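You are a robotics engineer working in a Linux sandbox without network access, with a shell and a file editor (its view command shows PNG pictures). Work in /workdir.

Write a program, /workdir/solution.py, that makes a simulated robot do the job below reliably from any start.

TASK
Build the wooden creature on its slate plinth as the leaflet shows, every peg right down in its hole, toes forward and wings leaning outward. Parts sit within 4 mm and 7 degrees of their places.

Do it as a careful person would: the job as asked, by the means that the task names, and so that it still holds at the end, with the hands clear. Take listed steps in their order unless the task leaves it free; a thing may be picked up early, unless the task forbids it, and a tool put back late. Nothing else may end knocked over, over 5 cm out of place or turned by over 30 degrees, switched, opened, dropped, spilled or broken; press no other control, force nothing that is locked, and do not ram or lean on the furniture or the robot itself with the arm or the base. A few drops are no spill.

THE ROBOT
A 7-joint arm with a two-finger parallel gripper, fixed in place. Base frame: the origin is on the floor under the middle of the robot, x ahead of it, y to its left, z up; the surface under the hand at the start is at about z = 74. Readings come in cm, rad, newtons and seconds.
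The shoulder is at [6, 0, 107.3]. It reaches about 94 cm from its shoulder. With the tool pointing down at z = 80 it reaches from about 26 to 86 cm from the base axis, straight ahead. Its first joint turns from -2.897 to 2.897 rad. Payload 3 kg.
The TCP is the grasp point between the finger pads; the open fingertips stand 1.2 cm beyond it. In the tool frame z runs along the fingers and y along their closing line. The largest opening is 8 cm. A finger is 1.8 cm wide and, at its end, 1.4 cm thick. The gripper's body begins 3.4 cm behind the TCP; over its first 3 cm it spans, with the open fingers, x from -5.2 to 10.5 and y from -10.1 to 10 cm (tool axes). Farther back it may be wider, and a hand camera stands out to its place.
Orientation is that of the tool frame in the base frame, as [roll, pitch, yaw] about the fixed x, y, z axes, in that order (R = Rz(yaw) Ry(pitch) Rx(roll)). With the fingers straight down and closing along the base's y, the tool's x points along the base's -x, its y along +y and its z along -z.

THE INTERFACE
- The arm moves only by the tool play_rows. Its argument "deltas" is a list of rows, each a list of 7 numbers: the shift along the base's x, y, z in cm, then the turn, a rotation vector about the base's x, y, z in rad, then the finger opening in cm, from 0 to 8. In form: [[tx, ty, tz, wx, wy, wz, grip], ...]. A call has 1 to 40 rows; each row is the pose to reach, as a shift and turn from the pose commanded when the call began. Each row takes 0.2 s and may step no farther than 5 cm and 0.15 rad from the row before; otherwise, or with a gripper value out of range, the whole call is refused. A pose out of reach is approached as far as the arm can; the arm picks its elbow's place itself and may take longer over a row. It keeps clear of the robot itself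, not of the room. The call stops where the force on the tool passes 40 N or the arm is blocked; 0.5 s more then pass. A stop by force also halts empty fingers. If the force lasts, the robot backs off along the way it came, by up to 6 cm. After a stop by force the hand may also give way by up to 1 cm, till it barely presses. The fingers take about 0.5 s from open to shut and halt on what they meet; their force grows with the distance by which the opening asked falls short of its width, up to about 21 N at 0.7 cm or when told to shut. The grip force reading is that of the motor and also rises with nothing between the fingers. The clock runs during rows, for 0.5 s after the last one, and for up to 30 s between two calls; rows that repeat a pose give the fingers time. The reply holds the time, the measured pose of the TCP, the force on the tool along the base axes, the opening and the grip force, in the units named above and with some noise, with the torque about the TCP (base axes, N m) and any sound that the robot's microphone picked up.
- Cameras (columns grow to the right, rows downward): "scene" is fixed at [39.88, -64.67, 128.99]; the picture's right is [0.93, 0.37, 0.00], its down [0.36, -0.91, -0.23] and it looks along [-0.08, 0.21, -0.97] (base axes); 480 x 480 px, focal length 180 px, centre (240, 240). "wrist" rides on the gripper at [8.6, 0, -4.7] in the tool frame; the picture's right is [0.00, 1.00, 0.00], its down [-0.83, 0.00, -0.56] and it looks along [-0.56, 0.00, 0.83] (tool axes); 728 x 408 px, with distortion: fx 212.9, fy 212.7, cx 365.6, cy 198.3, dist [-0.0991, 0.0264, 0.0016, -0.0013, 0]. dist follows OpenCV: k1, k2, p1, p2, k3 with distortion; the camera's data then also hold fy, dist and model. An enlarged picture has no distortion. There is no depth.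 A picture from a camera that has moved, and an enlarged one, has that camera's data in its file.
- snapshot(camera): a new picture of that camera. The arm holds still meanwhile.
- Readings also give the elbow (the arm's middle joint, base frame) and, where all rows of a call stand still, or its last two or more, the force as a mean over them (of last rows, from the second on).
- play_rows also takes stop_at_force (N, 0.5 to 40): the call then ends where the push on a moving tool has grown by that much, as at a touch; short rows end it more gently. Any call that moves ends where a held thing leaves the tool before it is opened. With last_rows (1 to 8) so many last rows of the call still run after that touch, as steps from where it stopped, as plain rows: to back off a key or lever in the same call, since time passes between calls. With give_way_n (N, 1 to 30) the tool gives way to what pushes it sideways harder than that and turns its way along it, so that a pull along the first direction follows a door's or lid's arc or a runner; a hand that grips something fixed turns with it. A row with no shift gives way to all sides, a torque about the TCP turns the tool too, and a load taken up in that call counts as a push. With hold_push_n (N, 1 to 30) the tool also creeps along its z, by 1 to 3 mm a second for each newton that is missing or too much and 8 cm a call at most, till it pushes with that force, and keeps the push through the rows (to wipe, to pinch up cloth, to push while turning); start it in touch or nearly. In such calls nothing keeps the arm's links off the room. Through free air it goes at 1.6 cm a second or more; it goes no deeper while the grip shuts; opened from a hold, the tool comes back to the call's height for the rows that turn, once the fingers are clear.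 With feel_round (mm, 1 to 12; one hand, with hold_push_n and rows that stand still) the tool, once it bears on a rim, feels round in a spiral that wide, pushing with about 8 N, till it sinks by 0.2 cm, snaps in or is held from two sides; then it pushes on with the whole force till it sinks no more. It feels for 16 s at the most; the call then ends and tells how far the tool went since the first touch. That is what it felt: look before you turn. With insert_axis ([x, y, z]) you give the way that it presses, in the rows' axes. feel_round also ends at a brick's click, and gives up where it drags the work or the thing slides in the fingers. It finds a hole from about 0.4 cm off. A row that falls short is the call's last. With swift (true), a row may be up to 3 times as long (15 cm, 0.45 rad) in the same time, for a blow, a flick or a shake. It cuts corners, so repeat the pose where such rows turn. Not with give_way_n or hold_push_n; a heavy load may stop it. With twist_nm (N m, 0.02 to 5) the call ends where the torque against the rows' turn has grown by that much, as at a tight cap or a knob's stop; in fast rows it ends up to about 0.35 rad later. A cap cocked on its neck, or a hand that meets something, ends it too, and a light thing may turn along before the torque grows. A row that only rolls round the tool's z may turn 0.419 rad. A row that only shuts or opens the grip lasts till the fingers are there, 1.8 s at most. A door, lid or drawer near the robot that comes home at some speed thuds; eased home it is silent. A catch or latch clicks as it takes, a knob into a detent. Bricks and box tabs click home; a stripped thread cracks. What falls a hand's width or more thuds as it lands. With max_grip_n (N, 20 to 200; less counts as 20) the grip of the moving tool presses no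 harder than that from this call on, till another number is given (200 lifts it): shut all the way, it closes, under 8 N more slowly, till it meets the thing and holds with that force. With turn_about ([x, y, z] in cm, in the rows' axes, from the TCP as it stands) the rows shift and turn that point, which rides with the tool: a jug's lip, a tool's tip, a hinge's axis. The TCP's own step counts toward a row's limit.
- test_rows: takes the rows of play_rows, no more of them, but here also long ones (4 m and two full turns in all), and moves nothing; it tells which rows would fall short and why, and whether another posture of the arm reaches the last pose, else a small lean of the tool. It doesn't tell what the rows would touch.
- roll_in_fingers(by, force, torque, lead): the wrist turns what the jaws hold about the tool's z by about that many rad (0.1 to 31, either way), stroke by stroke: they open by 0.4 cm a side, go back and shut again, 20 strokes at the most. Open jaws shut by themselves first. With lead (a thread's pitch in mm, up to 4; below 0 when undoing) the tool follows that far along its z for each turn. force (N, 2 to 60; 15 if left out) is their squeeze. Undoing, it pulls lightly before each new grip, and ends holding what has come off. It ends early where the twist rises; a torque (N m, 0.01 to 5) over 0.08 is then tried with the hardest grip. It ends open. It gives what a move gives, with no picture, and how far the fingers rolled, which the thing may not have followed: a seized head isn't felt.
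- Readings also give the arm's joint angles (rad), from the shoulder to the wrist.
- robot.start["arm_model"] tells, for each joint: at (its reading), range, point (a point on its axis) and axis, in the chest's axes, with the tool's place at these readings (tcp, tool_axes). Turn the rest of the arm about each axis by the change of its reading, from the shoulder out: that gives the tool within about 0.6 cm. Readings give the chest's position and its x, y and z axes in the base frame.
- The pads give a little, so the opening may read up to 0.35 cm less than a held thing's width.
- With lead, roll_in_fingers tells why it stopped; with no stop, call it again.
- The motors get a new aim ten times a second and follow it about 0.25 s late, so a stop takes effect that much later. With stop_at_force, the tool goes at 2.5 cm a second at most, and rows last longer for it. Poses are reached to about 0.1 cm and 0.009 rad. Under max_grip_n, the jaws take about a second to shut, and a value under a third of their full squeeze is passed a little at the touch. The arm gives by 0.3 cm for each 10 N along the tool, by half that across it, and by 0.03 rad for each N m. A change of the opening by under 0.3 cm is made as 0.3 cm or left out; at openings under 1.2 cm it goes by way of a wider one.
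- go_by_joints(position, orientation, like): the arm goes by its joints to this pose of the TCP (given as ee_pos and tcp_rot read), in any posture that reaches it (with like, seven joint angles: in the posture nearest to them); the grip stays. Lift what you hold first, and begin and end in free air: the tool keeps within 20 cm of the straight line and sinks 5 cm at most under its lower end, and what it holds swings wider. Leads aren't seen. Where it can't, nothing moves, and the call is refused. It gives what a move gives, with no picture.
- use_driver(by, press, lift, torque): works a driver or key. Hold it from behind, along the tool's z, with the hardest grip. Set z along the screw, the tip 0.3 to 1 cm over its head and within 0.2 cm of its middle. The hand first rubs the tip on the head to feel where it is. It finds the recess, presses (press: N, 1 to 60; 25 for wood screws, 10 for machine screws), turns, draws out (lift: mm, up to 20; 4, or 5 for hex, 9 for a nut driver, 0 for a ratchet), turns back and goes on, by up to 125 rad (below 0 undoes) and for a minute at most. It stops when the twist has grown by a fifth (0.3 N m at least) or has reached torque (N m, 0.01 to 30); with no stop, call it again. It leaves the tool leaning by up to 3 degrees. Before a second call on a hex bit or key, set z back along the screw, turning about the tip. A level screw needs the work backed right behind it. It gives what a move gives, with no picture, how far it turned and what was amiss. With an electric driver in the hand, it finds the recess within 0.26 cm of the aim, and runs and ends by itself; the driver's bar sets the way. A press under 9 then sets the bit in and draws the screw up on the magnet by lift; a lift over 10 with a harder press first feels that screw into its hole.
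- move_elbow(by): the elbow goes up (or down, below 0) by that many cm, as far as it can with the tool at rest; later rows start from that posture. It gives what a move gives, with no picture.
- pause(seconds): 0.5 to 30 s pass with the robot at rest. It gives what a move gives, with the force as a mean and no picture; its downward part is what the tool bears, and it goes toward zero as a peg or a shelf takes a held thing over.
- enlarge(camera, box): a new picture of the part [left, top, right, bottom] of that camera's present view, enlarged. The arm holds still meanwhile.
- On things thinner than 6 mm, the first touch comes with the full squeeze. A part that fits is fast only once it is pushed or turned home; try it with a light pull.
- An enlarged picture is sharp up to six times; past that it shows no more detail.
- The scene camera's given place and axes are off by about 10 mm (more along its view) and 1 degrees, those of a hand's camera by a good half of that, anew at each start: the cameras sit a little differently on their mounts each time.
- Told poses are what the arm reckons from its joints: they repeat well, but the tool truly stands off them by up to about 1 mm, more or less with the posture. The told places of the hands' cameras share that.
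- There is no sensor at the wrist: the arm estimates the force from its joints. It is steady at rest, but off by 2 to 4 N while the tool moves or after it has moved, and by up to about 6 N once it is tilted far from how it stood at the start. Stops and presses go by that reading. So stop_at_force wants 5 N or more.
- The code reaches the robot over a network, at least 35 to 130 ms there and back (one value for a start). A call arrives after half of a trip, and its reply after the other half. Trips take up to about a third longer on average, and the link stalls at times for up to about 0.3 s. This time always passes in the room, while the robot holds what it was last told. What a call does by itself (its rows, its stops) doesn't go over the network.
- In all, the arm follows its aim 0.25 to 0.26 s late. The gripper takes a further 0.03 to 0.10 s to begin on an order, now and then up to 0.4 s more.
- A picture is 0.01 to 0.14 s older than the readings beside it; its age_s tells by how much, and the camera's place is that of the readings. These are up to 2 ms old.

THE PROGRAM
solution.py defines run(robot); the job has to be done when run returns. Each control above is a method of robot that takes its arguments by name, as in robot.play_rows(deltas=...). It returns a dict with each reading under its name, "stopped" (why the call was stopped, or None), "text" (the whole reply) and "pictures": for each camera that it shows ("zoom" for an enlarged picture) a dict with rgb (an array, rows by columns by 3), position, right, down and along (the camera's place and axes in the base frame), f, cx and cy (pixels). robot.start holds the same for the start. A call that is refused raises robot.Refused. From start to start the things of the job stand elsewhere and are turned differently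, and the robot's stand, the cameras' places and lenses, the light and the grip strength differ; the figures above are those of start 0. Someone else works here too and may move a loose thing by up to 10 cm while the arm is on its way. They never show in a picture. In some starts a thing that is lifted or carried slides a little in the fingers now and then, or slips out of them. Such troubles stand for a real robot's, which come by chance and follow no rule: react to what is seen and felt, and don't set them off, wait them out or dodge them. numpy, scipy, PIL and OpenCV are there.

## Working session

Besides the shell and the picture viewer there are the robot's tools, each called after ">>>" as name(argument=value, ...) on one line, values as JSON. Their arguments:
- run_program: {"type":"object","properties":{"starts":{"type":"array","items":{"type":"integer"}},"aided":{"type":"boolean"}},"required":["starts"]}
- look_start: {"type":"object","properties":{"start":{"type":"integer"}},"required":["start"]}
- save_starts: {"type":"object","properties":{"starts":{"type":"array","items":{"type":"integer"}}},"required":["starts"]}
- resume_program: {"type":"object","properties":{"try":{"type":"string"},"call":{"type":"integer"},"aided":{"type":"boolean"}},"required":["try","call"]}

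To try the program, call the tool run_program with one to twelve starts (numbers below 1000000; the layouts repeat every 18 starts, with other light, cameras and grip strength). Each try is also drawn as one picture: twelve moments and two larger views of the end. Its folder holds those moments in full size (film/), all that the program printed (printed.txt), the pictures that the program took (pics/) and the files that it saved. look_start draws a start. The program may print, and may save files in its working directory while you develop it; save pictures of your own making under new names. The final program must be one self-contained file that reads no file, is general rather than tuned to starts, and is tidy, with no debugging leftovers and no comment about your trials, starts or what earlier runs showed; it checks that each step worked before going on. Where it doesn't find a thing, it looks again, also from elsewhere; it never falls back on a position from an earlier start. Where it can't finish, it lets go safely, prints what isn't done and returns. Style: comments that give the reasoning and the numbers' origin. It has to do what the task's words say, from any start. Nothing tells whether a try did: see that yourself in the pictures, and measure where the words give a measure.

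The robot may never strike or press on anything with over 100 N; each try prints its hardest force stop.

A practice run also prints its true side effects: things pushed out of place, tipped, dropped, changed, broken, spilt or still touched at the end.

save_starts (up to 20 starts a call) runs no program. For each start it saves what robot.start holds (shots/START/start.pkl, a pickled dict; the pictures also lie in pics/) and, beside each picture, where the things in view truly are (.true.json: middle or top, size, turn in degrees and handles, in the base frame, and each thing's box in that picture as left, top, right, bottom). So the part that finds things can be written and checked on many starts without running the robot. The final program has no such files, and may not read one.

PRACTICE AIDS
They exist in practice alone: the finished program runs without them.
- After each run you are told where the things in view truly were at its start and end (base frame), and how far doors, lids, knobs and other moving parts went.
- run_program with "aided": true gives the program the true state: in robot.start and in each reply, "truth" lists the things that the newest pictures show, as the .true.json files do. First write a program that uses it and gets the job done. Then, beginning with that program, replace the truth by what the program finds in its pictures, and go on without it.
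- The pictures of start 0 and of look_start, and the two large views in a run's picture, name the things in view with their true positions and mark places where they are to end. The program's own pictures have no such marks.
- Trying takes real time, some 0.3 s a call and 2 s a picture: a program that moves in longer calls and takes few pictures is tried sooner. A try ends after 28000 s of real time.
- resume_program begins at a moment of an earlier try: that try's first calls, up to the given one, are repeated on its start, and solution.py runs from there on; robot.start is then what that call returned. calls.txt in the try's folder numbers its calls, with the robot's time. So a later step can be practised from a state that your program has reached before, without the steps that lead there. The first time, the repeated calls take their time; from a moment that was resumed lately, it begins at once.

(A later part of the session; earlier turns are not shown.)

```bash
cd /workdir; cat dev/src/10_geometry.py dev/src/20_models.py
```

```text
"""Builds the wooden creature on its slate plinth, in the order of the leaflet.

Every part has a measured model. The wrist camera is calibrated on the plinth, the parts are
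found by colour and their models are fitted to the pictures' edges. For each part a grasp is
chosen that is clear of everything both where it lies and where it goes; if there is none, the
part is first stood in its holder on the parts board or laid down anew. Its place in the fingers
is measured before it is set in, and its seat is checked afterwards.

Units: cm, rad, N. Poses are 4 x 4 matrices. A part's own frame has x toward the creature's nose,
y to its left and z up, and its origin is where the part bears on the one below it.
"""
import functools
import itertools
import sys

import cv2
import numpy as np
from scipy.ndimage import grey_dilation
from scipy.optimize import least_squares
from scipy.spatial import ConvexHull
from scipy.spatial.transform import Rotation

EX, EY, EZ = np.eye(3)


class Trouble(Exception):
    """A step did not work; the caller may try it another way."""


# ---------------------------------------------------------------------------- geometry

def unit(v):
    v = np.asarray(v, float)
    return v / np.maximum(np.linalg.norm(v, axis=-1, keepdims=True), 1e-12)


def turn(vector):
    return cv2.Rodrigues(np.asarray(vector, float))[0]


def turn_vector(R):
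    return Rotation.from_matrix(R).as_rotvec()


def turn_onto(a, b):
    """The shortest turn that takes direction a onto direction b."""
    axis = np.cross(a, b)
    if np.linalg.norm(axis) < 1e-9:
        axis = np.cross(a, np.eye(3)[np.argmin(np.abs(a))])
    return turn(unit(axis) * np.arccos(np.clip(np.dot(unit(a), unit(b)), -1, 1)))


def level(azimuth):
    return np.array([np.cos(azimuth), np.sin(azimuth), 0])


def pose(p=(0, 0, 0), R=np.eye(3)):
    T = np.eye(4)
    T[:3, :3], T[:3, 3] = R, p
    return T


def inverse(T):
    return pose(-T[:3, :3].T @ T[:3, 3], T[:3, :3].T)


def carry(T, points):
    return np.asarray(points) @ T[:3, :3].T + T[:3, 3]


def shifted(T, by):
    return pose(T[:3, 3] + by, T[:3, :3])


def turned_about(T, R, centre):
    return pose(centre + R @ (T[:3, 3] - centre), R @ T[:3, :3])


def heading(T):
    return np.arctan2(T[1, 0], T[0, 0])


def between(A, B, t):
    R = turn(t * turn_vector(B[:3, :3] @ A[:3, :3].T)) @ A[:3, :3]
    return pose(A[:3, 3] + t * (B[:3, 3] - A[:3, 3]), R)


def apart(A, B):
    """Distance and angle between two poses."""
    cosine = ((A[:3, :3] * B[:3, :3]).sum() - 1) / 2
    return np.linalg.norm(A[:3, 3] - B[:3, 3]), np.arccos(np.clip(cosine, -1, 1))


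def convex_pieces(outline):
    """Cuts a counter-clockwise polygon into convex ones; gives lists of its corner numbers."""
    def left(a, b, c):
        (ux, uy), (vx, vy) = outline[b] - outline[a], outline[c] - outline[a]
        return ux * vy - uy * vx

    def split(ring):
        n = len(ring)
        hollow = [k for k in range(n) if left(ring[k - 1], ring[k], ring[(k + 1) % n]) < -1e-9]
        if not hollow:
            return [ring]
        ring = ring[hollow[0]:] + ring[:hollow[0]]
        a = ring[0]
        for k in sorted(range(2, n - 1), key=lambda k: np.linalg.norm(outline[ring[k]] - outline[a])):
            b = ring[k]
            inward = left(a, ring[1], b) > 0 or left(ring[-1], a, b) > 0
            crossed = any(left(a, b, c) * left(a, b, d) < 0 and left(c, d, a) * left(c, d, b) < 0
                          for c, d in zip(ring, ring[1:] + [a]))
            if inward and not crossed:
                return split(ring[:k + 1]) + split(ring[k:] + [a])
        return [ring]
    return split(list(range(len(outline))))


def rectangle(length, width, z, x=0.0, y=0.0):
    return np.array([[x + sx * length / 2, y + sy * width / 2, z]
                     for sx, sy in ((1, -1), (1, 1), (-1, 1), (-1, -1))])


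def circle(radius, z, x=0.0, y=0.0, n=20):
    a = np.arange(n) * 2 * np.pi / n
    return np.c_[x + radius * np.cos(a), y + radius * np.sin(a), np.full(n, z)]


def section(x, half, low, high, bevel=None):
    """A cross-section at x: a rectangle, or an octagon with its corners cut by bevel = (across, up)."""
    side = [(half, low), (half, high)]
    if bevel:
        side = [(half - bevel[0], low), (half, low + bevel[1]), (half, high - bevel[1]), (half - bevel[0], high)]
    return np.array([(x, y, z) for y, z in side] + [(x, -y, z) for y, z in side[::-1]])


def thinned(points, step):
    return points[np.unique(np.round(points / step), axis=0, return_index=True)[1]]


class Shape:
    """A rigid thing: convex pieces (to draw it and to hide things) and the edges that show.

    An edge is an OUTLINE, seen where one of its two faces is turned away from the camera, a RIM,
    where a face meets a dark hole, or a SEAM, where a peg leaves the painted wood.
    """
    OUTLINE, RIM, SEAM = range(3)

    def __init__(self, name, colour):
        self.name, self.colour, self.pieces, self.edges, self.peg_length = name, colour, [], [], 0.0

    def _edge(self, a, b, n1, n2, kind, colour, rounding=0.0):
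        self.edges.append((a, b, n1, n2, kind, colour or self.colour, rounding))

    def loft(self, rings, colour=None, rounding=0.0, pieces=None):
        """A solid through rings of corresponding corners, each counter-clockwise about the way on."""
        rings = np.asarray(rings, float)
        ahead = np.roll(rings, -1, 1)
        sides = unit(np.cross(ahead[1:] - rings[:-1], rings[1:] - ahead[:-1]))
        caps = unit(np.cross(rings, ahead).sum(1))
        faces = np.concatenate([-caps[:1, None] + 0 * sides[:1], sides, caps[-1:, None] + 0 * sides[:1]])
        for i, k in np.ndindex(rings.shape[:2]):
            self._edge(rings[i, k], ahead[i, k], faces[i, k], faces[i + 1, k], self.OUTLINE, colour, rounding)
            if i:
                self._edge(rings[i - 1, k], rings[i, k], faces[i, k - 1], faces[i, k], self.OUTLINE, colour, rounding)
        for corners in pieces or [slice(None)]:
            self.pieces.append((rings[:, corners].reshape(-1, 3), colour or self.colour))
        return self

    def box(self, xs, ys, zs, colour=None):
        return self.loft([rectangle(np.ptp(xs), np.ptp(ys), z, np.mean(xs), np.mean(ys)) for z in zs], colour)

    def plate(self, outline, thickness, colour=None, lean=0.0):
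        """A counter-clockwise (x, z) outline sawn from a board; lean is its shift in y per cm of height."""
        outline = np.asarray(outline, float)
        x, z = outline.T
        rings = [np.c_[x, side * thickness / 2 + lean * z, z] for side in (1, -1)]
        return self.loft(rings, colour, 0.08, convex_pieces(outline))

    def peg(self, length, width, root, tip, x=0.0):
        """A square peg from height root to height tip; its end is chamfered by 0.18 over 0.25 cm."""
        rings = [rectangle(length, width, root, x), rectangle(length, width, tip - np.sign(tip - root) * 0.25, x),
                 rectangle(length - 0.36, width - 0.36, tip, x)]
        self.loft(rings if tip > root else rings[::-1], "peg")
        for a, b in zip(rings[0], np.roll(rings[0], -1, 0)):
            self._edge(a, b, unit(np.cross(b - a, EZ)), np.sign(root - tip) * EZ, self.SEAM, "peg")
        return self

    def hole(self, ring):
        for a, b in zip(ring, np.roll(ring, -1, 0)):
            self._edge(a, b, EZ, unit(np.cross(EZ, b - a)), self.RIM, None)
        return self

    def done(self, step=0.15, pale=None):
        """Samples the edges and works out the pieces' planes. pale(x, z) tells where teal gives way to cream."""
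        a, b, n1, n2, kind, colour, rounding = map(np.array, zip(*self.edges))
        counts = np.ceil(np.linalg.norm(b - a, axis=1) / step).astype(int)
        k = np.repeat(np.arange(len(a)), counts)
        t = np.concatenate([(np.arange(n) + 0.5) / n for n in counts])[:, None]
        at, colour = a[k] + t * (b - a)[k], colour[k]
        if pale:
            colour = np.where(pale(at[:, 0], at[:, 2]) & (colour == "teal"), "any", colour)
        self.samples = dict(at=at, along=unit(b - a)[k], n1=n1[k], n2=n2[k], kind=kind[k], colour=colour,
                            rounding=rounding[k])
        self.hulls = [ConvexHull(p) for p, _ in self.pieces]
        self.planes = [np.unique(h.equations.round(5), axis=0) for h in self.hulls]
        self.corners = np.vstack([p for p, _ in self.pieces])
        self.patches = self.pieces
        self.middle = (self.corners.min(0) + self.corners.max(0)) / 2
        self.radius = np.linalg.norm(self.corners - self.middle, axis=1).max()
        cones = np.array([[*h.points[k], h.points.mean(0)] for h in self.hulls for k in h.simplices])
        self.centre_of_mass = np.average(cones.mean(1), 0, np.abs(np.linalg.det(cones[:, :3] - cones[:, 3:])))
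        return self

    @functools.lru_cache(maxsize=None)
    def skin(self, step):
        """Points on the surface, about a step apart."""
        points = []
        for hull in self.hulls:
            for corners in hull.points[hull.simplices]:
                n = int(1.5 * np.linalg.norm(corners - np.roll(corners, 1, 0), axis=1).max() / step) + 1
                i, j = np.triu_indices(n + 1)
                points.append(np.c_[i, j - i, n - j] / n @ corners)
        return np.vstack([self.corners, thinned(np.vstack(points), step)])

    def resting(self, down):
        """The way down once the shape is laid on a flat top with about that side down."""
        planes = ConvexHull(self.corners).equations
        height = -(planes[:, :3] @ self.centre_of_mass + planes[:, 3])
        for _ in range(4):      # it topples from facet to facet of its hull, toward the one below its weight
            down = planes[np.argmax(planes[:, :3] @ down / height), :3]
        return down

    def hides(self, eye, points, slack=0.03):
        """Which points are hidden from the eye by this shape (all in its own frame)."""
        hidden = np.zeros(len(points), bool)
        for planes in self.planes:
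            d0 = points @ planes[:, :3].T + planes[:, 3] + slack
            d1 = planes[:, :3] @ eye + planes[:, 3] + slack
            t = d0 / np.where(np.abs(d0 - d1) < 1e-9, 1e-9, d0 - d1)
            enter = np.where(d0 > 0, np.where(d1 > 0, 2, t), 0).max(1)
            leave = np.where((d0 <= 0) & (d1 > 0), t, 1).min(1)
            hidden |= enter < leave
        return hidden


class Thing:
    """A shape and where it is. into is the thing that its peg stands in; takes are a holder's parts."""

    def __init__(self, shape, T, into=None, takes=()):
        self.shape, self.T, self.into, self.takes, self.seat = shape, T, into, takes, None

    @property
    def middle(self):
        return carry(self.T, self.shape.middle)


def joined(things, step):
    """Several things as one shape, in the first one's frame."""
    whole = Shape("whole", "any")
    for thing in things:
        T = inverse(things[0].T) @ thing.T
        whole.pieces += [(carry(T, corners), colour) for corners, colour in thing.shape.pieces]
        whole.edges += [(*carry(T, [a, b]), T[:3, :3] @ n1, T[:3, :3] @ n2, *rest) for a, b, n1, n2, *rest in thing.shape.edges]
    return whole.done(step)


# ---------------------------------------------------------------------------- the kit, as measured in close-ups

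TABLE, MAT, PLINTH_HEIGHT = 74.0, 74.6, 2.6
PLAY = 0.08                     # a hole is so much wider than its peg
LEAN = 0.286                    # a wing leans outward by 16 degrees from its peg


def part(shape, rests, pinches, peg_length=0.0, pale=None):
    """Adds how a part may lie (ways down, the steady ones first) and where it may be pinched.

    A pinch is a point, the closing line through it and a cost: 0 for broad parallel faces.
    """
    shape.done(pale=pale)
    shape.peg_length, shape.pinches = peg_length, pinches
    shape.steady = {"body": 5, "head": 4}.get(shape.name, 2)
    settled = [shape.resting(down) for down in rests]
    shape.rests = [s if s @ down > 0.7 else down for s, down in zip(settled, rests)]
    return shape


def raised(degrees):
    """The x axis, raised toward z."""
    return turn(-np.radians(degrees) * EY) @ EX


def wing(name, side):
    shape = Shape(name, "purple").plate(
        [(-1.26, 0), (1.28, 0), (1.4, 1.89), (0.91, 4.36), (-0.09, 6.5), (-2.3, 7.7), (-5.32, 7.88), (-4.29, 6.4),
         (-4.67, 5.04), (-3.28, 4.7), (-3.18, 3.23), (-1.89, 2.8), (-1.29, 1.28)], 0.6, lean=side * LEAN)
    normal = unit(EY - side * LEAN * EZ)
    return part(shape.peg(1.8, 0.6, 0, -1.8), (EY, -EY),
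                [((x, side * LEAN * z, z), line, cost) for x, z, line, cost in (
                    (-0.2, 4.2, normal, 0), (-1.0, 5.6, normal, 0), (0, 0.9, EX, 0.4), (-1.1, 3.9, raised(7), 0.4))], 1.8)


def crest(name, colour, outline, peg):
    height = outline[4][1]
    return part(Shape(name, colour).plate(outline, 0.68).peg(peg, 0.68, 0, -1.8), (EY, -EY),
                [((-0.1, 0, 0.42 * height), EY, 0), ((-0.05, 0, 0.25 * height), raised(6), 1)], 1.8)


def ruff_ring(z):
    """Twelve lobes, each traced by four corners."""
    return circle(1, z, n=48) * np.c_[np.tile([[2.61], [2.52], [2.3], [2.52]], (12, 2)), np.ones(48)]


def body():
    shape = Shape("body", "teal").loft([section(*s, bevel=(0.5, 0.69)) for s in (
        (-6.89, 2.35, 1.74, 3.24), (-6.53, 2.56, 0.92, 4.15), (-5.68, 2.78, 0.21, 5), (-4.08, 2.8, 0, 5),
        (5.76, 2.8, 0, 5), (6.38, 2.6, 0.43, 4.42), (6.89, 2.5, 1.37, 3.73))])
    for length, width, x, y in ((1.4, 1.2, 4.35, 0), (1.8, 0.6, 1.45, 1.6), (1.8, 0.6, 1.45, -1.6),
                                (1.4, 0.7, -0.56, 0), (0.9, 0.7, -2.71, 0), (1.2, 1.0, -4.65, 0)):
        shape.hole(rectangle(length + PLAY, width + PLAY, 5, x, y))
    # It is too long to be rolled over in the fingers, so from its side or back it goes by way of standing on its chest.
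    return part(shape, (-EZ, EZ, EY, -EY, EX), [((0.1, 0, 3.3), EY, 0), ((-3.5, 0, 3.3), EY, 0.5)],
                1.1, lambda x, z: (x > 6) & (z < 4) | (z < 1.2) & (x > -4))


def head():
    shape = Shape("head", "teal").loft([section(x - HEAD_HOLE, *s) for x, *s in (
        (-3.39, 1.19, 0.7, 2.63), (-2.79, 1.9, 0, 3.4), (-0.12, 1.9, 0, 3.4), (2.91, 1.19, 0.21, 2.01),
        (3.39, 0.89, 0.6, 1.51))], rounding=0.08)
    for y in (-1.05, 1.05):
        shape.hole(circle(0.44, 3.4, HORN_X, y))
    return part(shape, (-EZ, EZ, EY, -EY, -EX),
                [((-1.1 - HEAD_HOLE, 0, 1.9), EY, 0), ((-1.1 - HEAD_HOLE, 0, 1.7), EZ, 0.3),
                 ((-HEAD_HOLE, 0, 1.1), EX, 1)], 1.2, lambda x, z: (x + HEAD_HOLE > -0.3) & (z < 0.9))


HEAD_HOLE = -1.45               # the hole under the head, from the head's middle
HORN_X = -1.81 - HEAD_HOLE
BODY_X = -0.1                   # the body's middle over the plinth's

FRONT_LEG = part(
    Shape("front leg", "teal").plate([(-1, 0), (1.6, 0), (1.4, 0.7), (0.6, 1), (0.5, 2), (0.92, 3.4), (1, 4.6),
                                      (-1.38, 4.6), (-1.4, 3.8), (-1, 2.4), (-1.1, 1)], 1.4)
    .peg(1, 1, 0, -1.2).peg(1, 1, 4.6, 5.7, -0.2), (EY, -EY, -EZ, EZ, EX, -EX),
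    [((-0.2, 0, 4.1), raised(-2), 0.1), ((-0.2, 0, 3.9), EY, 0), ((-0.2, 0, 5.1), EX, 0.5), ((-0.2, 0, 5.1), EY, 0.5)],
    1.2, lambda x, z: (x > 0.3) & (z < 0.65))
HIND_LEG = part(
    Shape("hind leg", "teal").plate([(-1.2, 0), (2.15, 0), (1.9, 0.73), (0.4, 0.93), (0.3, 1.7), (1.4, 2.73),
                                     (1.8, 3.8), (1.6, 4.6), (-2, 4.6), (-2.3, 3.65), (-2.1, 2.6), (-1.33, 1.62),
                                     (-1.4, 0.8)], 1.4)
    .peg(1.6, 1, 0, -1.2).peg(1.6, 1, 4.6, 5.7, -0.2), (EY, -EY, -EZ, EZ, EX, -EX),
    [((-0.25, 0, 3.65), raised(13), 0.4), ((-0.27, 0, 3.7), raised(-18), 0.4), ((-0.2, 0, 3.8), EY, 0),
     ((-0.2, 0, 5.1), EX, 0.3), ((-0.2, 0, 5.1), EY, 0.2)], 1.2, lambda x, z: (x > 0.7) & (z < 0.65))
NECK = part(
    Shape("neck", "teal").loft([rectangle(2.6, 2.43, 0), rectangle(2.64, 2.5, 1.55, 0.85),
                                rectangle(2.25, 2.15, 3.2, 1.58)], rounding=0.15)
    .peg(1.4, 1.2, 0, -1.8).peg(1, 1, 3.2, 5.2, 1.6), (EY, -EY, -EZ, EZ, EX, -EX),
    [((1.6, 0, 4.1), EX, 0), ((1.6, 0, 4.1), EY, 0.2), ((0.8, 0, 1.3), EY, 0.4), ((0.85, 0, 1.5), raised(-29), 0.6)],
    1.8, lambda x, z: x - 0.43 * z > 0.6)
# The neck's cream front takes up a third of it, too much to be passed over when its colours are drawn.
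NECK.patches = NECK.pieces[1:] + [(np.vstack([rectangle(1.95, 2.43, 0, -0.32), rectangle(1.9, 2.5, 1.55, 0.45),
                                              rectangle(1.6, 2.15, 3.2, 1.25)]), "teal"),
                                  (np.vstack([rectangle(0.65, 2.43, 0, 0.98), rectangle(0.75, 2.5, 1.55, 1.8),
                                              rectangle(0.65, 2.15, 3.2, 2.38)]), "pale")]
TAIL = part(
    Shape("tail", "teal").plate([(-1.3, 0), (0.83, 0), (0.23, 1.21), (-1.66, 1.56), (-2.83, 2.19), (-3.32, 3.3),
                                 (-4.6, 3.0), (-4.06, 1.51), (-2.74, 0.36)], 1.2)
    .plate([(-4.6, 3.2), (-3.35, 3.25), (-2.1, 4.96), (-3.06, 5.15), (-2.65, 6.99), (-3.79, 6.35), (-4.51, 8.05),
            (-4.99, 6.33), (-6.13, 7.05), (-5.57, 5.19), (-6.63, 5.32), (-5.64, 3.58)], 1.2, "orange")
    .peg(1.2, 1, 0, -1.8), (EY, -EY),
    [((-0.5, 0, 0.8), EY, 0), ((-1.8, 0, 1.0), EY, 0.2), ((-3.5, 0, 2.3), EY, 0.3), ((-4.1, 0, 3.2), EX, 1),
     ((-4.2, 0, 4.6), EY, 7)], 1.8)     # the last resort: jaws that shut on the plume's spikes may jolt the whole board
RED_CREST = crest("red crest", "red", [(-0.98, 0), (0.98, 0), (0.8, 1.33), (0.04, 2.48), (-0.86, 3.18), (-1.17, 1.38)], 1.4)
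ORANGE_CREST = crest("orange crest", "orange",
                     [(-0.73, 0), (0.73, 0), (0.66, 0.92), (0.06, 1.73), (-0.61, 2.2), (-0.81, 1.06)], 0.9)
LEFT_WING, RIGHT_WING = wing("left wing", 1), wing("right wing", -1)
HORN = part(
    Shape("horn", "cream").loft([circle(r, z) for r, z in ((0.73, 0), (0.73, 1.2), (0.43, 2.55), (0.15, 3.5))])
    .loft([circle(r, z) for r, z in ((0.11, -1.3), (0.4, -0.9), (0.4, 0))]), (-EY,), [((0, 0, 0.6), EX, 0)], 1.3)
RUFF = part(Shape("ruff", "yellow").loft([ruff_ring(0), ruff_ring(0.8)]).hole(rectangle(1.06, 1.06, 0.8)), (-EZ,),
            [((0, 0, 0.4), EY, 0), ((0, 0, 0.4), EX, 0)], 2.0)
BODY, HEAD, WINGS = body(), head(), (LEFT_WING, RIGHT_WING)

PLINTH = Shape("plinth", "any").box((-8.5, 8.5), (-4.8, 4.8), (-PLINTH_HEIGHT, 0))
for hole_length, hole_x, hole_y in ((1, 4, 1.5), (1, 4, -1.5), (1.6, -3.4, 1.5), (1.6, -3.4, -1.5)):
    PLINTH.hole(rectangle(hole_length + PLAY, 1 + PLAY, 0, hole_x, hole_y))
PLINTH.done()

# The leaflet's steps. A seat is a part, what bears it, and its place on that.
STEPS = [
    [(FRONT_LEG, PLINTH, (4, 1.5, 0)), (FRONT_LEG, PLINTH, (4, -1.5, 0))],
    [(HIND_LEG, PLINTH, (-3.4, 1.5, 0)), (HIND_LEG, PLINTH, (-3.4, -1.5, 0))],
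    [(BODY, PLINTH, (BODY_X, 0, 4.6))],
    [(RED_CREST, BODY, (-0.56, 0, 5))],
    [(ORANGE_CREST, BODY, (-2.71, 0, 5))],
    [(TAIL, BODY, (-4.65, 0, 5))],
    [(NECK, BODY, (4.35, 0, 5))],
    [(LEFT_WING, BODY, (1.45, 1.6, 5)), (RIGHT_WING, BODY, (1.45, -1.6, 5))],
    [(RUFF, NECK, (1.6, 0, 3.2))],
    [(HEAD, NECK, (1.6, 0, 4.0))],
    [(HORN, HEAD, (HORN_X, 1.05, 3.4)), (HORN, HEAD, (HORN_X, -1.05, 3.4))],
]
KIT = [seat[0] for step in STEPS for seat in step]
UNDER = {BODY: (FRONT_LEG, HIND_LEG), HEAD: (RUFF,)}        # what else a part rests on


def holder(length, width, height, round_hole=False):
    """A block on the board whose top, like a seat, is at its origin."""
    shape = Shape("holder", "holder").box((-length / 2, length / 2), (-width / 2, width / 2), (-height, 0))
    shape.hole(circle(0.44, 0) if round_hole else rectangle(length - 1.5, width - 1.1, 0))
    return shape.done()


def board_fittings(board):
    """The holders of the parts board. Its frame is on the mat, under the middle of the plinth's place."""
    return [Thing(holder(*size), board @ pose((x, y, size[2])), None, takes) for takes, size, places in (
        ((FRONT_LEG,), (2.57, 2.18, 1.2), ((14.5, -6.5), (22, -6.5))),
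        ((HIND_LEG,), (3.17, 2.18, 1.2), ((-15, -6.5), (-23.5, -6.5))),
        ((LEFT_WING, RIGHT_WING), (3.38, 1.77, 1.8), ((-27, -16.5), (29.5, -16.5))),
        ((HORN,), (1.97, 1.97, 1.3, True), ((32.5, 2.5), (30.5, -6.5))),
        ((NECK,), (2.98, 2.38, 1.8), ((16, -16.5),)),
        ((TAIL,), (2.77, 2.18, 1.8), ((-13, -16.5),)),
        ((RED_CREST,), (2.97, 1.88, 1.8), ((-32, -6.5),)),
        ((ORANGE_CREST,), (2.47, 1.88, 1.8), ((-32.5, 2.5),)),
        ((RUFF,), (2.6, 2.6, 0.9), ((25.5, 2.5),))) for x, y in places]


BOARD_X, BOARD_Y = (-38, 38), (-22.5, 7.5)
BOARD = (Shape("board", "grey").box(BOARD_X, BOARD_Y, (TABLE - MAT, 0))
         .box((-37.9, -36.7), (-13.5, -1.5), (0, 1.8), "holder").box((36.7, 37.9), (-13.5, -1.5), (0, 1.8), "holder")
         .done(1.0))
# The leaflet leans against the wall behind the board. Beyond the board's ends stand other things.
SURROUNDINGS = (Shape("surroundings", "any")
                .loft([rectangle(44, 40, -0.6, 4.7, -45), rectangle(44, 21, 26.5, 4.7, -54.5)])
                .box((-90, 90), (-70, -46), (-0.6, 90)).box((-90, -44.5), (-14, 12), (-0.6, 4.5))
                .box((-90, -37), (-46, -27.5), (-0.6, 3)).box((48, 90), (-46, -20), (-0.6, 12)).done(10.0))

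# The gripper in the tool frame; a finger's y starts at its pad's face.
PAD_X, PAD_Z, EYE = 0.9, (-0.5, 1.2), (8.6, 0, -4.7)
FINGER = (Shape("finger", "any").box((-PAD_X, PAD_X), (0, 1.4), PAD_Z)
          .loft([rectangle(2.1, 0.9, -2.1, 0, 1.95), rectangle(1.8, 0.6, -0.5, 0, 1.1)])
          .box((-1.05, 1.05), (1.2, 2.4), (-3.4, -2.1)).done(1.0))
HAND = (Shape("hand", "any").box((-2, 2), (-10.1, 10.1), (-10.8, -3.4)).box((-5.2, -2), (-1.5, 1.5), (-8.1, -4.3))
        .box((7.1, 10.5), (-1.3, 1.3), (-8.1, -4.8)).box((2, 7.7), (-1.3, 1.3), (-10, -6))
        .box((-7.3, 7.3), (-7.3, 7.3), (-16, -11)).done(5.0))
PALM = Shape("palm", "any").box((-2, 2), (-10.1, 10.1), (-10.8, -3.4)).done(5.0)


def finger_poses(opening):
    return pose((0, opening / 2, 0)), pose((0, -opening / 2, 0), turn(np.pi * EZ))
```

```bash
cd /workdir; cat dev/src/40_planning.py
```

```text
# ---------------------------------------------------------------------------- room to move

class Heights:
    """How high things stand on and around the board, widened by several margins.

    The hand always comes from above, so all that is under a thing's top counts as taken.
    """
    CELL, LOW, SIZE = 0.125, np.array([-70.0, -55.0]), np.array([1120, 880])
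    MARGINS = np.array([0.1, 0.25, 0.5, 0.9, 1.5, 2.2])
    ARM_MARGINS = np.array([0.5, 1.5, 3.0])
    RISES = np.array([0.05, 0.07, 0.35, 0.63, 1.05, 1.54])      # heights are better known than places

    def __init__(self, board, things, under=None):
        self.board, self.into = board, inverse(board)
        if under is None:
            self.layers = np.zeros((len(self.MARGINS), *self.SIZE), np.float32)
            self.layers += (TABLE - MAT + self.RISES)[:, None, None]
        else:
            self.layers = under.layers.copy()
        for thing in things:
            for (corners, _), planes in zip(thing.shape.pieces, thing.shape.planes):
                T = self.into @ thing.T
                self._add(carry(T, corners), planes @ inverse(T))

    def plus(self, things):
        return Heights(self.board, things, self)

    def _add(self, corners, planes):
        low, high = (np.clip((v - self.LOW) / self.CELL, 0, self.SIZE).astype(int)
                     for v in (corners.min(0)[:2] - 2.5, corners.max(0)[:2] + 2.5))
        if np.any(high <= low):
            return
        x, y = (self.LOW[i] + (np.arange(low[i], high[i]) + 0.5) * self.CELL for i in (0, 1))
        top, bottom = np.full((len(x), len(y)), corners[:, 2].max()), -np.inf
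        for a, b, c, d in planes:
            z = -(a * x[:, None] + b * y + d - 0.01) / (c if abs(c) > 1e-4 else 1e-4)
            top, bottom = (np.minimum(top, z), bottom) if c > -1e-4 else (top, np.maximum(bottom, z))
        top = np.where((top > bottom) & (top > corners[:, 2].min()), top, -99).astype(np.float32)
        for layer, margin, rise in zip(self.layers, self.MARGINS, self.RISES):
            disc = cv2.getStructuringElement(cv2.MORPH_ELLIPSE, (2 * round(margin / self.CELL) + 1,) * 2)
            patch = layer[low[0]:high[0], low[1]:high[1]]
            np.maximum(patch, cv2.dilate(top, disc) + rise, out=patch)

    def _cells(self, local):
        i, j = (np.clip((local[..., k] - float(self.LOW[k])) / self.CELL, 0, int(self.SIZE[k]) - 1).astype(np.int32) for k in (0, 1))
        return i * int(self.SIZE[1]) + j

    def top(self, points, layer=0):
        """The height of what stands at these places, or within that layer's margin of them."""
        cells = self._cells(carry(self.into, points))
        return self.layers[layer].ravel()[cells] - self.RISES[layer] + self.board[2, 3]

    def room(self, poses, points):
        """For each pose, the widest margin that all the points keep; 0 if they keep none."""
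        if len(poses) > 1000:       # a few at a time, to spare memory
            return np.concatenate([self.room(poses[k:k + 1000], points) for k in range(0, len(poses), 1000)])
        poses, points = np.float32(self.into @ np.asarray(poses)), np.float32(points)
        kept = np.full(len(poses), len(self.MARGINS))
        for some in (points[::12], points):     # a few points rule out most poses, and fast
            free = np.flatnonzero(kept)
            local = poses[free, :3, :3] @ some.T + poses[free, :3, 3:]
            cells, z = self._cells(np.moveaxis(local, 1, -1)), local[:, 2]
            for k, layer in enumerate(self.layers):
                clear = (z > layer.ravel()[cells]).all(1) & (kept[free] > k)
                kept[free[~clear]] = k
                free, cells, z = free[clear], cells[clear], z[clear]
        return np.r_[0, self.MARGINS][kept]

    def balls(self):
        """On a 1 cm grid, how low the middle of one of the arm's balls may come, for each of ARM_MARGINS."""
        tops = self.layers[0].reshape(self.SIZE[0] // 8, 8, -1, 8).max((1, 3))
        lows = []
        for radius in Kinematics.BALL + self.ARM_MARGINS:
            x, y = np.mgrid[-int(radius):int(radius) + 1, -int(radius):int(radius) + 1]
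            squared = radius ** 2 - x ** 2 - y ** 2
            lows.append(grey_dilation(tops, footprint=squared > 0, structure=np.sqrt(np.abs(squared))))
        return np.array(lows)

    def arm_room(self, centres):
        """For each posture, how many of the margins all of its balls keep."""
        local = carry(self.into, centres)
        i, j = np.moveaxis(np.clip((local[..., :2] - self.LOW).astype(int), 0, self.SIZE // 8 - 1), -1, 0)
        return (local[..., 2] > self.balls[:, i, j]).all(-1).sum(0)

    def finger_room(self, poses, opening):
        room = np.full(len(poses), np.inf)
        for side in finger_poses(0):
            fingers, free = poses @ side, room > 0
            fingers[:, :3, 3] += fingers[:, :3, 1] * np.reshape(opening, (-1, 1)) / 2
            room[free] = np.minimum(room[free], self.room(fingers[free], FINGER.skin(0.4)))
        return room

    def gripper_room(self, poses, opening):
        """The hand's body is sampled coarsely, so 0.4 cm of its margin do not count."""
        poses = np.asarray(poses)
        room = self.finger_room(poses, opening)
        room[room > 0] = np.clip(self.room(poses[room > 0], HAND.skin(1.2)) - 0.4, 0, room[room > 0])
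        return room


class Kinematics:
    """The arm's model, to tell beforehand how well it reaches a pose."""
    SHOULDER = np.array([6.0, 0.0, 107.3])
    BALL = 5.3                  # the links are covered with balls of this radius
    # The forearm's balls, back from the wrist and to the left: it bends round the wrist on that side.
    FOREARM = np.array([(38, 0), (32, 0), (26, 0), (21, 0.5), (16, 1.5), (16, 4.5), (11, 3), (11, 6), (5.5, 4.5),
                        (5.5, 7.5), (0, -1), (0, 4.5), (0, 8.5)])

    def __init__(self, start):
        model, axes, chest = start["arm_model"], np.array(start["chest axes"]).T, np.array(start["chest position"])
        self.at, (self.low, self.high) = np.array(model["at"]), np.array(model["range"]).T.copy()
        self.low[3] = 0.45      # here the elbow is stretched; beyond, it would bend the other way
        self.points, self.axes = np.array(model["point"]) @ axes.T + chest, unit(np.array(model["axis"]) @ axes.T)
        self.tool = pose(axes @ model["tcp"] + chest, Rotation.from_matrix(axes @ np.array(model["tool_axes"]).T).as_matrix())
        self.cross = np.array([np.cross(np.eye(3), axis) for axis in self.axes])
        _, _, (points,), (axes,) = self.forward(np.array([(0, 0.5, 0, 1.7, 0, 0.9, 0)]))
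        self.back, self.left = np.sign(axes[4] @ (points[3] - points[4])), np.sign(axes[5] @ EY)

    def forward(self, q):
        """For many postures: the tool's place and axes, and the joints' points and axes."""
        R, t, points, axes = np.tile(np.eye(3), (len(q), 1, 1)), np.zeros((len(q), 3)), [], []
        for point, axis, K, angle in zip(self.points, self.axes, self.cross, (q - self.at).T[..., None, None]):
            points.append(R @ point + t)
            axes.append(R @ axis)
            R = R @ (np.eye(3) + np.sin(angle) * K + (1 - np.cos(angle)) * (K @ K))
            t = points[-1] - R @ point
        return R @ self.tool[:3, 3] + t, R @ self.tool[:3, :3], np.stack(points, 1), np.stack(axes, 1)

    def solve(self, poses, q, steps, elbow_up=False):
        """Goes from the postures q by the least joint motion, as the robot does; also tells which got there."""
        for step in range(steps + 1):
            p, R, points, axes = self.forward(q)
            turns = turn_vector(poses[:, :3, :3] @ R.transpose(0, 2, 1))
            error = np.c_[(poses[:, :3, 3] - p) / 30, turns][..., None]     # 30 cm count as much as a radian
            if step == steps or not elbow_up and np.abs(error).max() < 1e-3:
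                break
            J = np.concatenate([np.cross(axes, p[:, None] - points) / 30, axes], 2).transpose(0, 2, 1)
            ease = np.zeros((len(q), 7, 1))
            if elbow_up and step < steps - 3:
                ease[:, :3, 0] = 0.1 * np.cross(axes[:, :3], points[:, 3:4] - points[:, :3])[..., 2]
            JT = J.transpose(0, 2, 1)
            inverted = JT @ np.linalg.inv(J @ JT + 1e-4 * np.eye(6))
            move = (inverted @ error + np.clip(ease - inverted @ (J @ ease), -0.2, 0.2))[..., 0]
            move *= 0.5 / np.maximum(np.abs(move).max(1), 0.5)[:, None]
            q = np.clip(q + move, self.low + 0.08, self.high - 0.08)
        return q, np.linalg.norm(error[..., 0], axis=1) < 0.005

    def strain(self, q, heights):
        """How near postures come to the joints' limits and the links to things; infinite where they would touch."""
        p, R, points, axes = self.forward(q)
        forearm = points[:, None, 4] + (self.FOREARM * (self.back, self.left)) @ axes[:, 4:6]
        wrist = p[:, None] - np.array([[17], [21], [25]]) * R[:, None, :, 2]
        near = np.array([np.inf, 1.5, 0.4, 0])[heights.arm_room(np.concatenate([forearm, wrist], 1))]
        tight = np.maximum(0, 0.5 - np.minimum(q - self.low, self.high - q))
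        stretched = np.maximum(0, 1.15 - q[:, 3])           # from here on, less than 4 cm of reach are left
        return near + 6 * (tight ** 2).sum(1) + 3 * stretched ** 2 + 0.12 * q[:, 4] ** 2

    def reach(self, poses, heights):
        """The easiest posture with the elbow up for each pose, out of three ways to set the wrist, and its strain."""
        poses, wrists = np.asarray(poses), np.array([(0, 0.9), (1.5, 0.9), (-1.5, 0.9)])
        many, (twist, bend) = np.repeat(poses, len(wrists), 0), np.tile(wrists, (len(poses), 1)).T
        azimuth = np.arctan2(many[:, 1, 3], many[:, 0, 3] - self.SHOULDER[0])
        q = np.tile([0, 0.5, 0, 1.7, 0, 0, (self.low[6] + self.high[6]) / 2], (len(many), 1))
        q[:, 0], q[:, 4], q[:, 5] = azimuth, twist, bend
        _, R, _, axes = self.forward(q)
        q[:, 6] += (turn_vector(many[:, :3, :3] @ R.transpose(0, 2, 1)) * axes[:, 6]).sum(1).clip(-2.6, 2.6)
        q, there = self.solve(many, q, 20, elbow_up=True)
        strain = np.where(there, self.strain(q, heights), np.inf).reshape(len(poses), -1)
        return q.reshape(len(poses), -1, 7)[np.arange(len(poses)), strain.argmin(1)], strain.min(1)


# ---------------------------------------------------------------------------- grasps

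GAP = 0.3                       # each finger passes a part by at least this much


def spare(shape, into):
    """How far above its place a part in a rough grasp may have to be let go. A crest drops the rest of the way into a hole."""
    return 0.2 if not into else 1.2 if shape in (RED_CREST, ORANGE_CREST) else 0.0


class Grasps:
    """Ways to hold a part: the tool's poses in the part's frame, with widths and costs.

    Firm grasps square the part up between the pads; the others will do to shift it, but not to build it in.
    Grasps of the same way differ by a small shift only.
    """

    def __init__(self, found, firm):
        self.poses, self.widths, self.costs, ways = map(np.array, zip(*found))
        self.ways, self.firm = np.unique(ways, axis=0, return_inverse=True)[1].ravel(), firm
        self.dev_pinches = ways[:, 0]  # DEV


def pad_places(skin, width):
    """Places of the pads about a pinch, with how poor their hold is there. The skin is in the tool's frame."""
    x, y, z = skin.T
    out = np.abs(y) - width / 2
    faces = [skin[(out > -0.09) & (side * y > 0)] for side in (1, -1)]
    proud, wide, high = skin[out > 0.07], skin[out > GAP - 0.1], skin[z < -2.9 + 0.3]
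    for dx, dz in itertools.product((0, 0.25, -0.25, 0.5, -0.5, 0.75, -0.75), (0, -0.35, -0.6, -0.75, -0.9, -1.05)):
        def under_pad(points, margin, back=PAD_Z[0]):
            return ((np.abs(points[:, 0] - dx) < PAD_X + margin) & (points[:, 2] - dz < PAD_Z[1] + margin)
                    & (points[:, 2] - dz > back - margin))
        rise, aside = dz - high[:, 2], high[:, 0] - dx
        # The part keeps 0.5 cm from the palm, the box on one side of it, and the camera and its bracket on the other.
        headroom = np.array([np.inf, 3.8, 2.9, 5.5, 4.3])[np.digitize(aside, (-5.7, -2.5, 2.5, 6.6))]
        if under_pad(proud, 0.08).any() or under_pad(wide, 0.08, -9).any() or np.any(rise > headroom):
            continue
        # The pads' corners count less: there the hold depends on how well the part was located.
        area = min(under_pad(f, 0).sum() + under_pad(f, -0.2).sum() for f in faces) * 0.12 ** 2 / 2
        if area > 0.15:
            yield (dx, 0, dz), 0.55 / (area + 0.1) + 0.3 * np.hypot(dx, dz + 0.35)


@functools.lru_cache(maxsize=None)
def firm_grasps(shape):
    """The pads on each of the part's pinches, coming from all round."""
    skin, found = shape.skin(0.12), []
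    for pinch, (centre, line, cost) in enumerate(shape.pinches):
        across = (skin - centre) @ line
        near = np.linalg.norm(np.cross(skin - centre, line), axis=1) < 0.35
        low, high = across[near].min(), across[near].max()
        centre, width = centre + line * (low + high) / 2, high - low
        first = unit(np.cross(line, np.cross(line, EZ if abs(line[2]) < 0.9 else EY)))
        # A push on the peg tries to turn the part about the closing line, which only friction resists.
        cost += 0.3 * abs(np.cross(centre, EZ) @ line)
        for step, side in itertools.product(range(48), (1, -1)):
            approach = turn(line * step * np.pi / 24) @ first
            T = pose(centre, np.c_[np.cross(side * line, approach), side * line, approach])
            # A wing that the camera sees edge-on can't be measured in the fingers.
            blind = (shape in WINGS) * ramp(-abs(unit(carry(T, EYE) - centre) @ shape.pinches[0][1]), -0.45, -0.2)
            found += [(T @ pose(shift), width, cost + poor + blind, (pinch, step, side))
                      for shift, poor in pad_places(carry(inverse(T), skin), width)]
    return Grasps(found, True)


def holding_places(skin, cell=0.1):
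    """Tries the pads all over a part, whose skin is given in the tool's axes; gives places, widths and costs.

    They hold where the two spots that they touch lie opposite, the part does not taper much there,
    and it lies well within the pads: with less than 0.35 cm of overlap, they ride up over its edge.
    """
    low = skin[:, ::2].min(0) - 1.3
    cells = np.round((skin[:, ::2] - low) / cell).astype(int)
    size, pad = cells.max(0) + 14, np.ones((19, 18))        # rows run along the tool's x, columns along its z
    flat, touches, spots, taper, bulge, shallow = np.ravel_multi_index(cells.T, size), [], [], 0, 0, False
    for y in (skin[:, 1], -skin[:, 1]):
        relief = np.full(size.prod(), y.min() - 1)
        np.maximum.at(relief, flat, y)
        relief = np.float32(relief.reshape(size))
        touch = cv2.dilate(relief, pad, anchor=(5, 9))
        weight = np.exp((y - y.max()) / 0.05)
        total, x, z = (cv2.sepFilter2D(np.bincount(flat, weight * v, size.prod()).reshape(size), -1, pad[0], pad[:, 0],
                                       anchor=(5, 9), borderType=cv2.BORDER_CONSTANT) for v in (1, skin[:, 0], skin[:, 2]))
        touches.append(touch)
        spots.append(np.stack([x, z]) / (total + 1e-300))
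        # How the touch changes if the pad is 0.3 cm off, and what the pad has to pass on its way in.
        taper = np.maximum(taper, cv2.morphologyEx(touch, cv2.MORPH_GRADIENT, np.ones((7, 5))))
        bulge = np.maximum(bulge, np.maximum.accumulate(touch, 1) - touch)
        shallow = shallow | np.array([touch - cv2.dilate(relief, pad[2:-2, :-short], anchor=(5, 7)) > 0.2 for short in (4, 5, 7)])
    width = sum(touches)
    skew = np.linalg.norm(spots[0] - spots[1], axis=0) / np.maximum(width, 0.1)
    good = (width > 0.5) & (width < 8 - 2 * GAP) & (taper < 0.35) & (skew < 0.35) & (bulge < 0.1) & ~shallow[0]
    i, j = np.nonzero(good[:, :round((1.3 + 2.9) / cell)])  # any deeper, and the part would meet the palm
    places = np.c_[low[0] + i * cell, (touches[0] - touches[1])[i, j] / 2, low[1] + j * cell]
    return places, width[i, j], 0.8 + 4 * taper[i, j] + 3 * skew[i, j] + 0.4 * shallow[1:, i, j].sum(0)


@functools.lru_cache(maxsize=6)
def rough_holds(shape, down):
    """For each attitude of the hand, its holding places on a part that lies with this way down; all in the part's frame."""
    skin, holds = shape.skin(0.1) - shape.centre_of_mass, []
    for yaw, roll, pitch in itertools.product(np.arange(24) * np.pi / 24, np.arange(-3, 4) * 0.17, np.arange(-4, 5) * 0.2):
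        R = turn_onto(-EZ, down) @ turn(yaw * EZ) @ turn(roll * EX) @ turn(pitch * EY + np.pi * EY)
        places, widths, costs = holding_places(skin @ R)
        some = np.round(places[:, 0] / 0.1) % 2 == 0        # across the fingers, every other one will do
        holds.append((R, places[some], widths[some], costs[some] + 0.1 * np.abs(places[some, 0])))
    return holds


def rough_grasps(thing, heights):
    """Ways to lift a part out of a tight place: for each attitude of the hand, the best few that the fingers fit."""
    shape, found = thing.shape, []
    for way, (R, places, widths, costs) in enumerate(rough_holds(shape, tuple(-thing.T[2, :3].round(2)))):
        tools = np.tile(pose(R=R), (len(places), 1, 1))
        tools[:, :3, 3] = shape.centre_of_mass + places @ R.T
        room = heights.finger_room(thing.T @ tools, widths + 2 * GAP)
        order = np.argsort(costs + 0.1 / np.maximum(room, 0.01))
        order = order[room[order] > 0]
        cells = np.floor(places[:, ::2] / shape.radius * (4, 9))        # one for each of these is enough
        for k in order[np.unique(cells[order], axis=0, return_index=True)[1]]:
            found += [(tools[k] @ flip, widths[k], costs[k], (-1, way, side, int(places[k, 0] // 2)))
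                      for side, flip in enumerate(finger_poses(0))]
    return Grasps(found, False) if found else None


def pushed(thing, point, way, heights):
    """How far, up to 5 cm, a finger that does not slip can push a part at this point, and the part's pose then.

    By the usual model of slow pushing, it turns the more, the farther the push passes its centre.
    """
    shape, T, skin = thing.shape, thing.T, thing.shape.skin(0.4)
    spread = np.mean(np.sum(((skin - shape.centre_of_mass) @ T[:2, :3].T) ** 2, 1))

    def sunk(T):
        points = carry(T, skin)
        return np.sum(heights.top(points) > points[:, 2] + 0.3)

    for gone in np.arange(0, 5, 0.5):
        lever = (point - carry(T, shape.centre_of_mass)) * (1, 1, 0)
        spin = 0.5 * np.cross(lever, way) / (spread + lever @ lever)
        steps = (shifted(turned_about(T, turn(share * spin), point), 0.5 * way) for share in (1, 0.5, 0))
        step = next((step for step in steps if sunk(step) <= sunk(thing.T)), None)      # held back, it turns less
        if step is None:
            return gone, T
        T, point = step, point + 0.5 * way
    return 5.0, T


class Station:
    """A pose of a part, where it is or is to be, with the cost of each grasp there."""

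    def __init__(self, shape, T, heights, kinematics, into=None, grasps=None, before=0.0, most=None):
        """into is the thing that takes the part's peg here.

        Given what the grasps have cost before, only so many of the most promising are worked out.
        """
        grasps = grasps or firm_grasps(shape)
        self.T, self.into, self.grasps = T, into, grasps
        # A horn is round, so it can be taken, and set in, turned any way about its axis.
        spins = [pose(R=turn(EZ * a)) for a in np.arange(24 if shape is HORN and grasps.firm else 1) * np.pi / 12]
        tools = np.stack([T @ spin @ grasps.poses for spin in spins])
        tilt = np.arccos(np.clip(-tools[..., 2, 2], -1, 1))
        roll = np.abs(tools[..., 2, 1])
        costs = np.where((tilt < 1.6) & (roll < 0.55) & np.isfinite(before), 0.6 * tilt ** 2 + 2 * roll ** 2, np.inf)
        costs[costs + before > np.sort(costs + before, None)[:most][-1]] = np.inf
        spin, grasp = np.nonzero(np.isfinite(costs))
        room = np.full(len(grasp), np.inf)
        for back in (0, 1.5, 4):
            free = room > 0
            backed = tools[spin[free], grasp[free]] @ pose((0, 0, -back))
            room[free] = np.minimum(room[free], heights.gripper_room(backed, grasps.widths[grasp[free]] + 2 * GAP))
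        costs[spin, grasp] += np.where(room > 0, 0.1 / np.maximum(room, 0.01), np.inf)
        spin, grasp = np.nonzero(np.isfinite(costs))
        if len(grasp):
            # Grasps of one way are reached alike, but for the arm's last centimetres. The farthest stands for them all.
            far = np.linalg.norm(tools[spin, grasp, :3, 3] - Kinematics.SHOULDER, axis=1)
            spin, grasp, band = (values[np.argsort(-far)] for values in (spin, grasp, np.maximum(far, 80) // 0.4))
            _, first, same = np.unique(np.c_[spin, grasps.ways[grasp], band], axis=0, return_index=True, return_inverse=True)
            lowest = tools[spin[first], grasp[first]].copy()
            lowest[:, 2, 3] -= 0.3
            q, strain = kinematics.reach(lowest, heights)
            # The hand has to get there and away again, with the part and without it.
            away = lowest @ pose((0, 0, -4))
            away[:, 2, 3] += 2
            q, there = kinematics.solve(away, q, 6)
            costs[spin, grasp] += ((strain + np.where(there, kinematics.strain(q, heights), np.inf)) / 2)[same.ravel()]
        self.tools, self.costs = tools[costs.argmin(0), np.arange(costs.shape[1])], costs.min(0)


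class Move:
    """The cheapest grasp that suits two stations. The cost takes in the move itself, and what is to follow."""

    def __init__(self, here, there, onward=0.0):
        grasps = here.grasps
        costs = 2.5 + grasps.costs + here.costs + there.costs + onward
        k = costs.argmin()
        self.cost, self.width, self.firm, self.into = costs[k], grasps.widths[k], grasps.firm, there.into
        self.risk = grasps.costs[k] + here.costs[k] if np.isfinite(self.cost) else np.inf       # that of the taking alone
        self.on_part = inverse(here.T) @ here.tools[k]
        self.goal = there.tools[k] @ inverse(self.on_part)
        self.dev = f"{self.cost:.1f} p{grasps.dev_pinches[k]} w{self.width:.1f} g{grasps.costs[k]:.1f} t{np.degrees(np.arccos(-here.tools[k][2, 2].clip(-1, 1))):.0f}/{np.degrees(np.arccos(-there.tools[k][2, 2].clip(-1, 1))):.0f} c{here.costs[k]:.1f}/{there.costs[k]:.1f} {there.into.shape.name if there.into else 'table'}"  # DEV


def cheapest(moves):
    return min(moves, key=lambda move: move.cost)


def costs_onward(stops, goal):
    """For each stop, the cost of the way from it to the goal, by up to two other stops."""
    rest = {stop: Move(stop, goal).cost for stop in stops}
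    for _ in range(2):
        rest = {stop: min([rest[stop]] + [Move(stop, on, rest[on]).cost for on in stops if rest[on] < rest[stop]])
                for stop in stops}
    return rest
```

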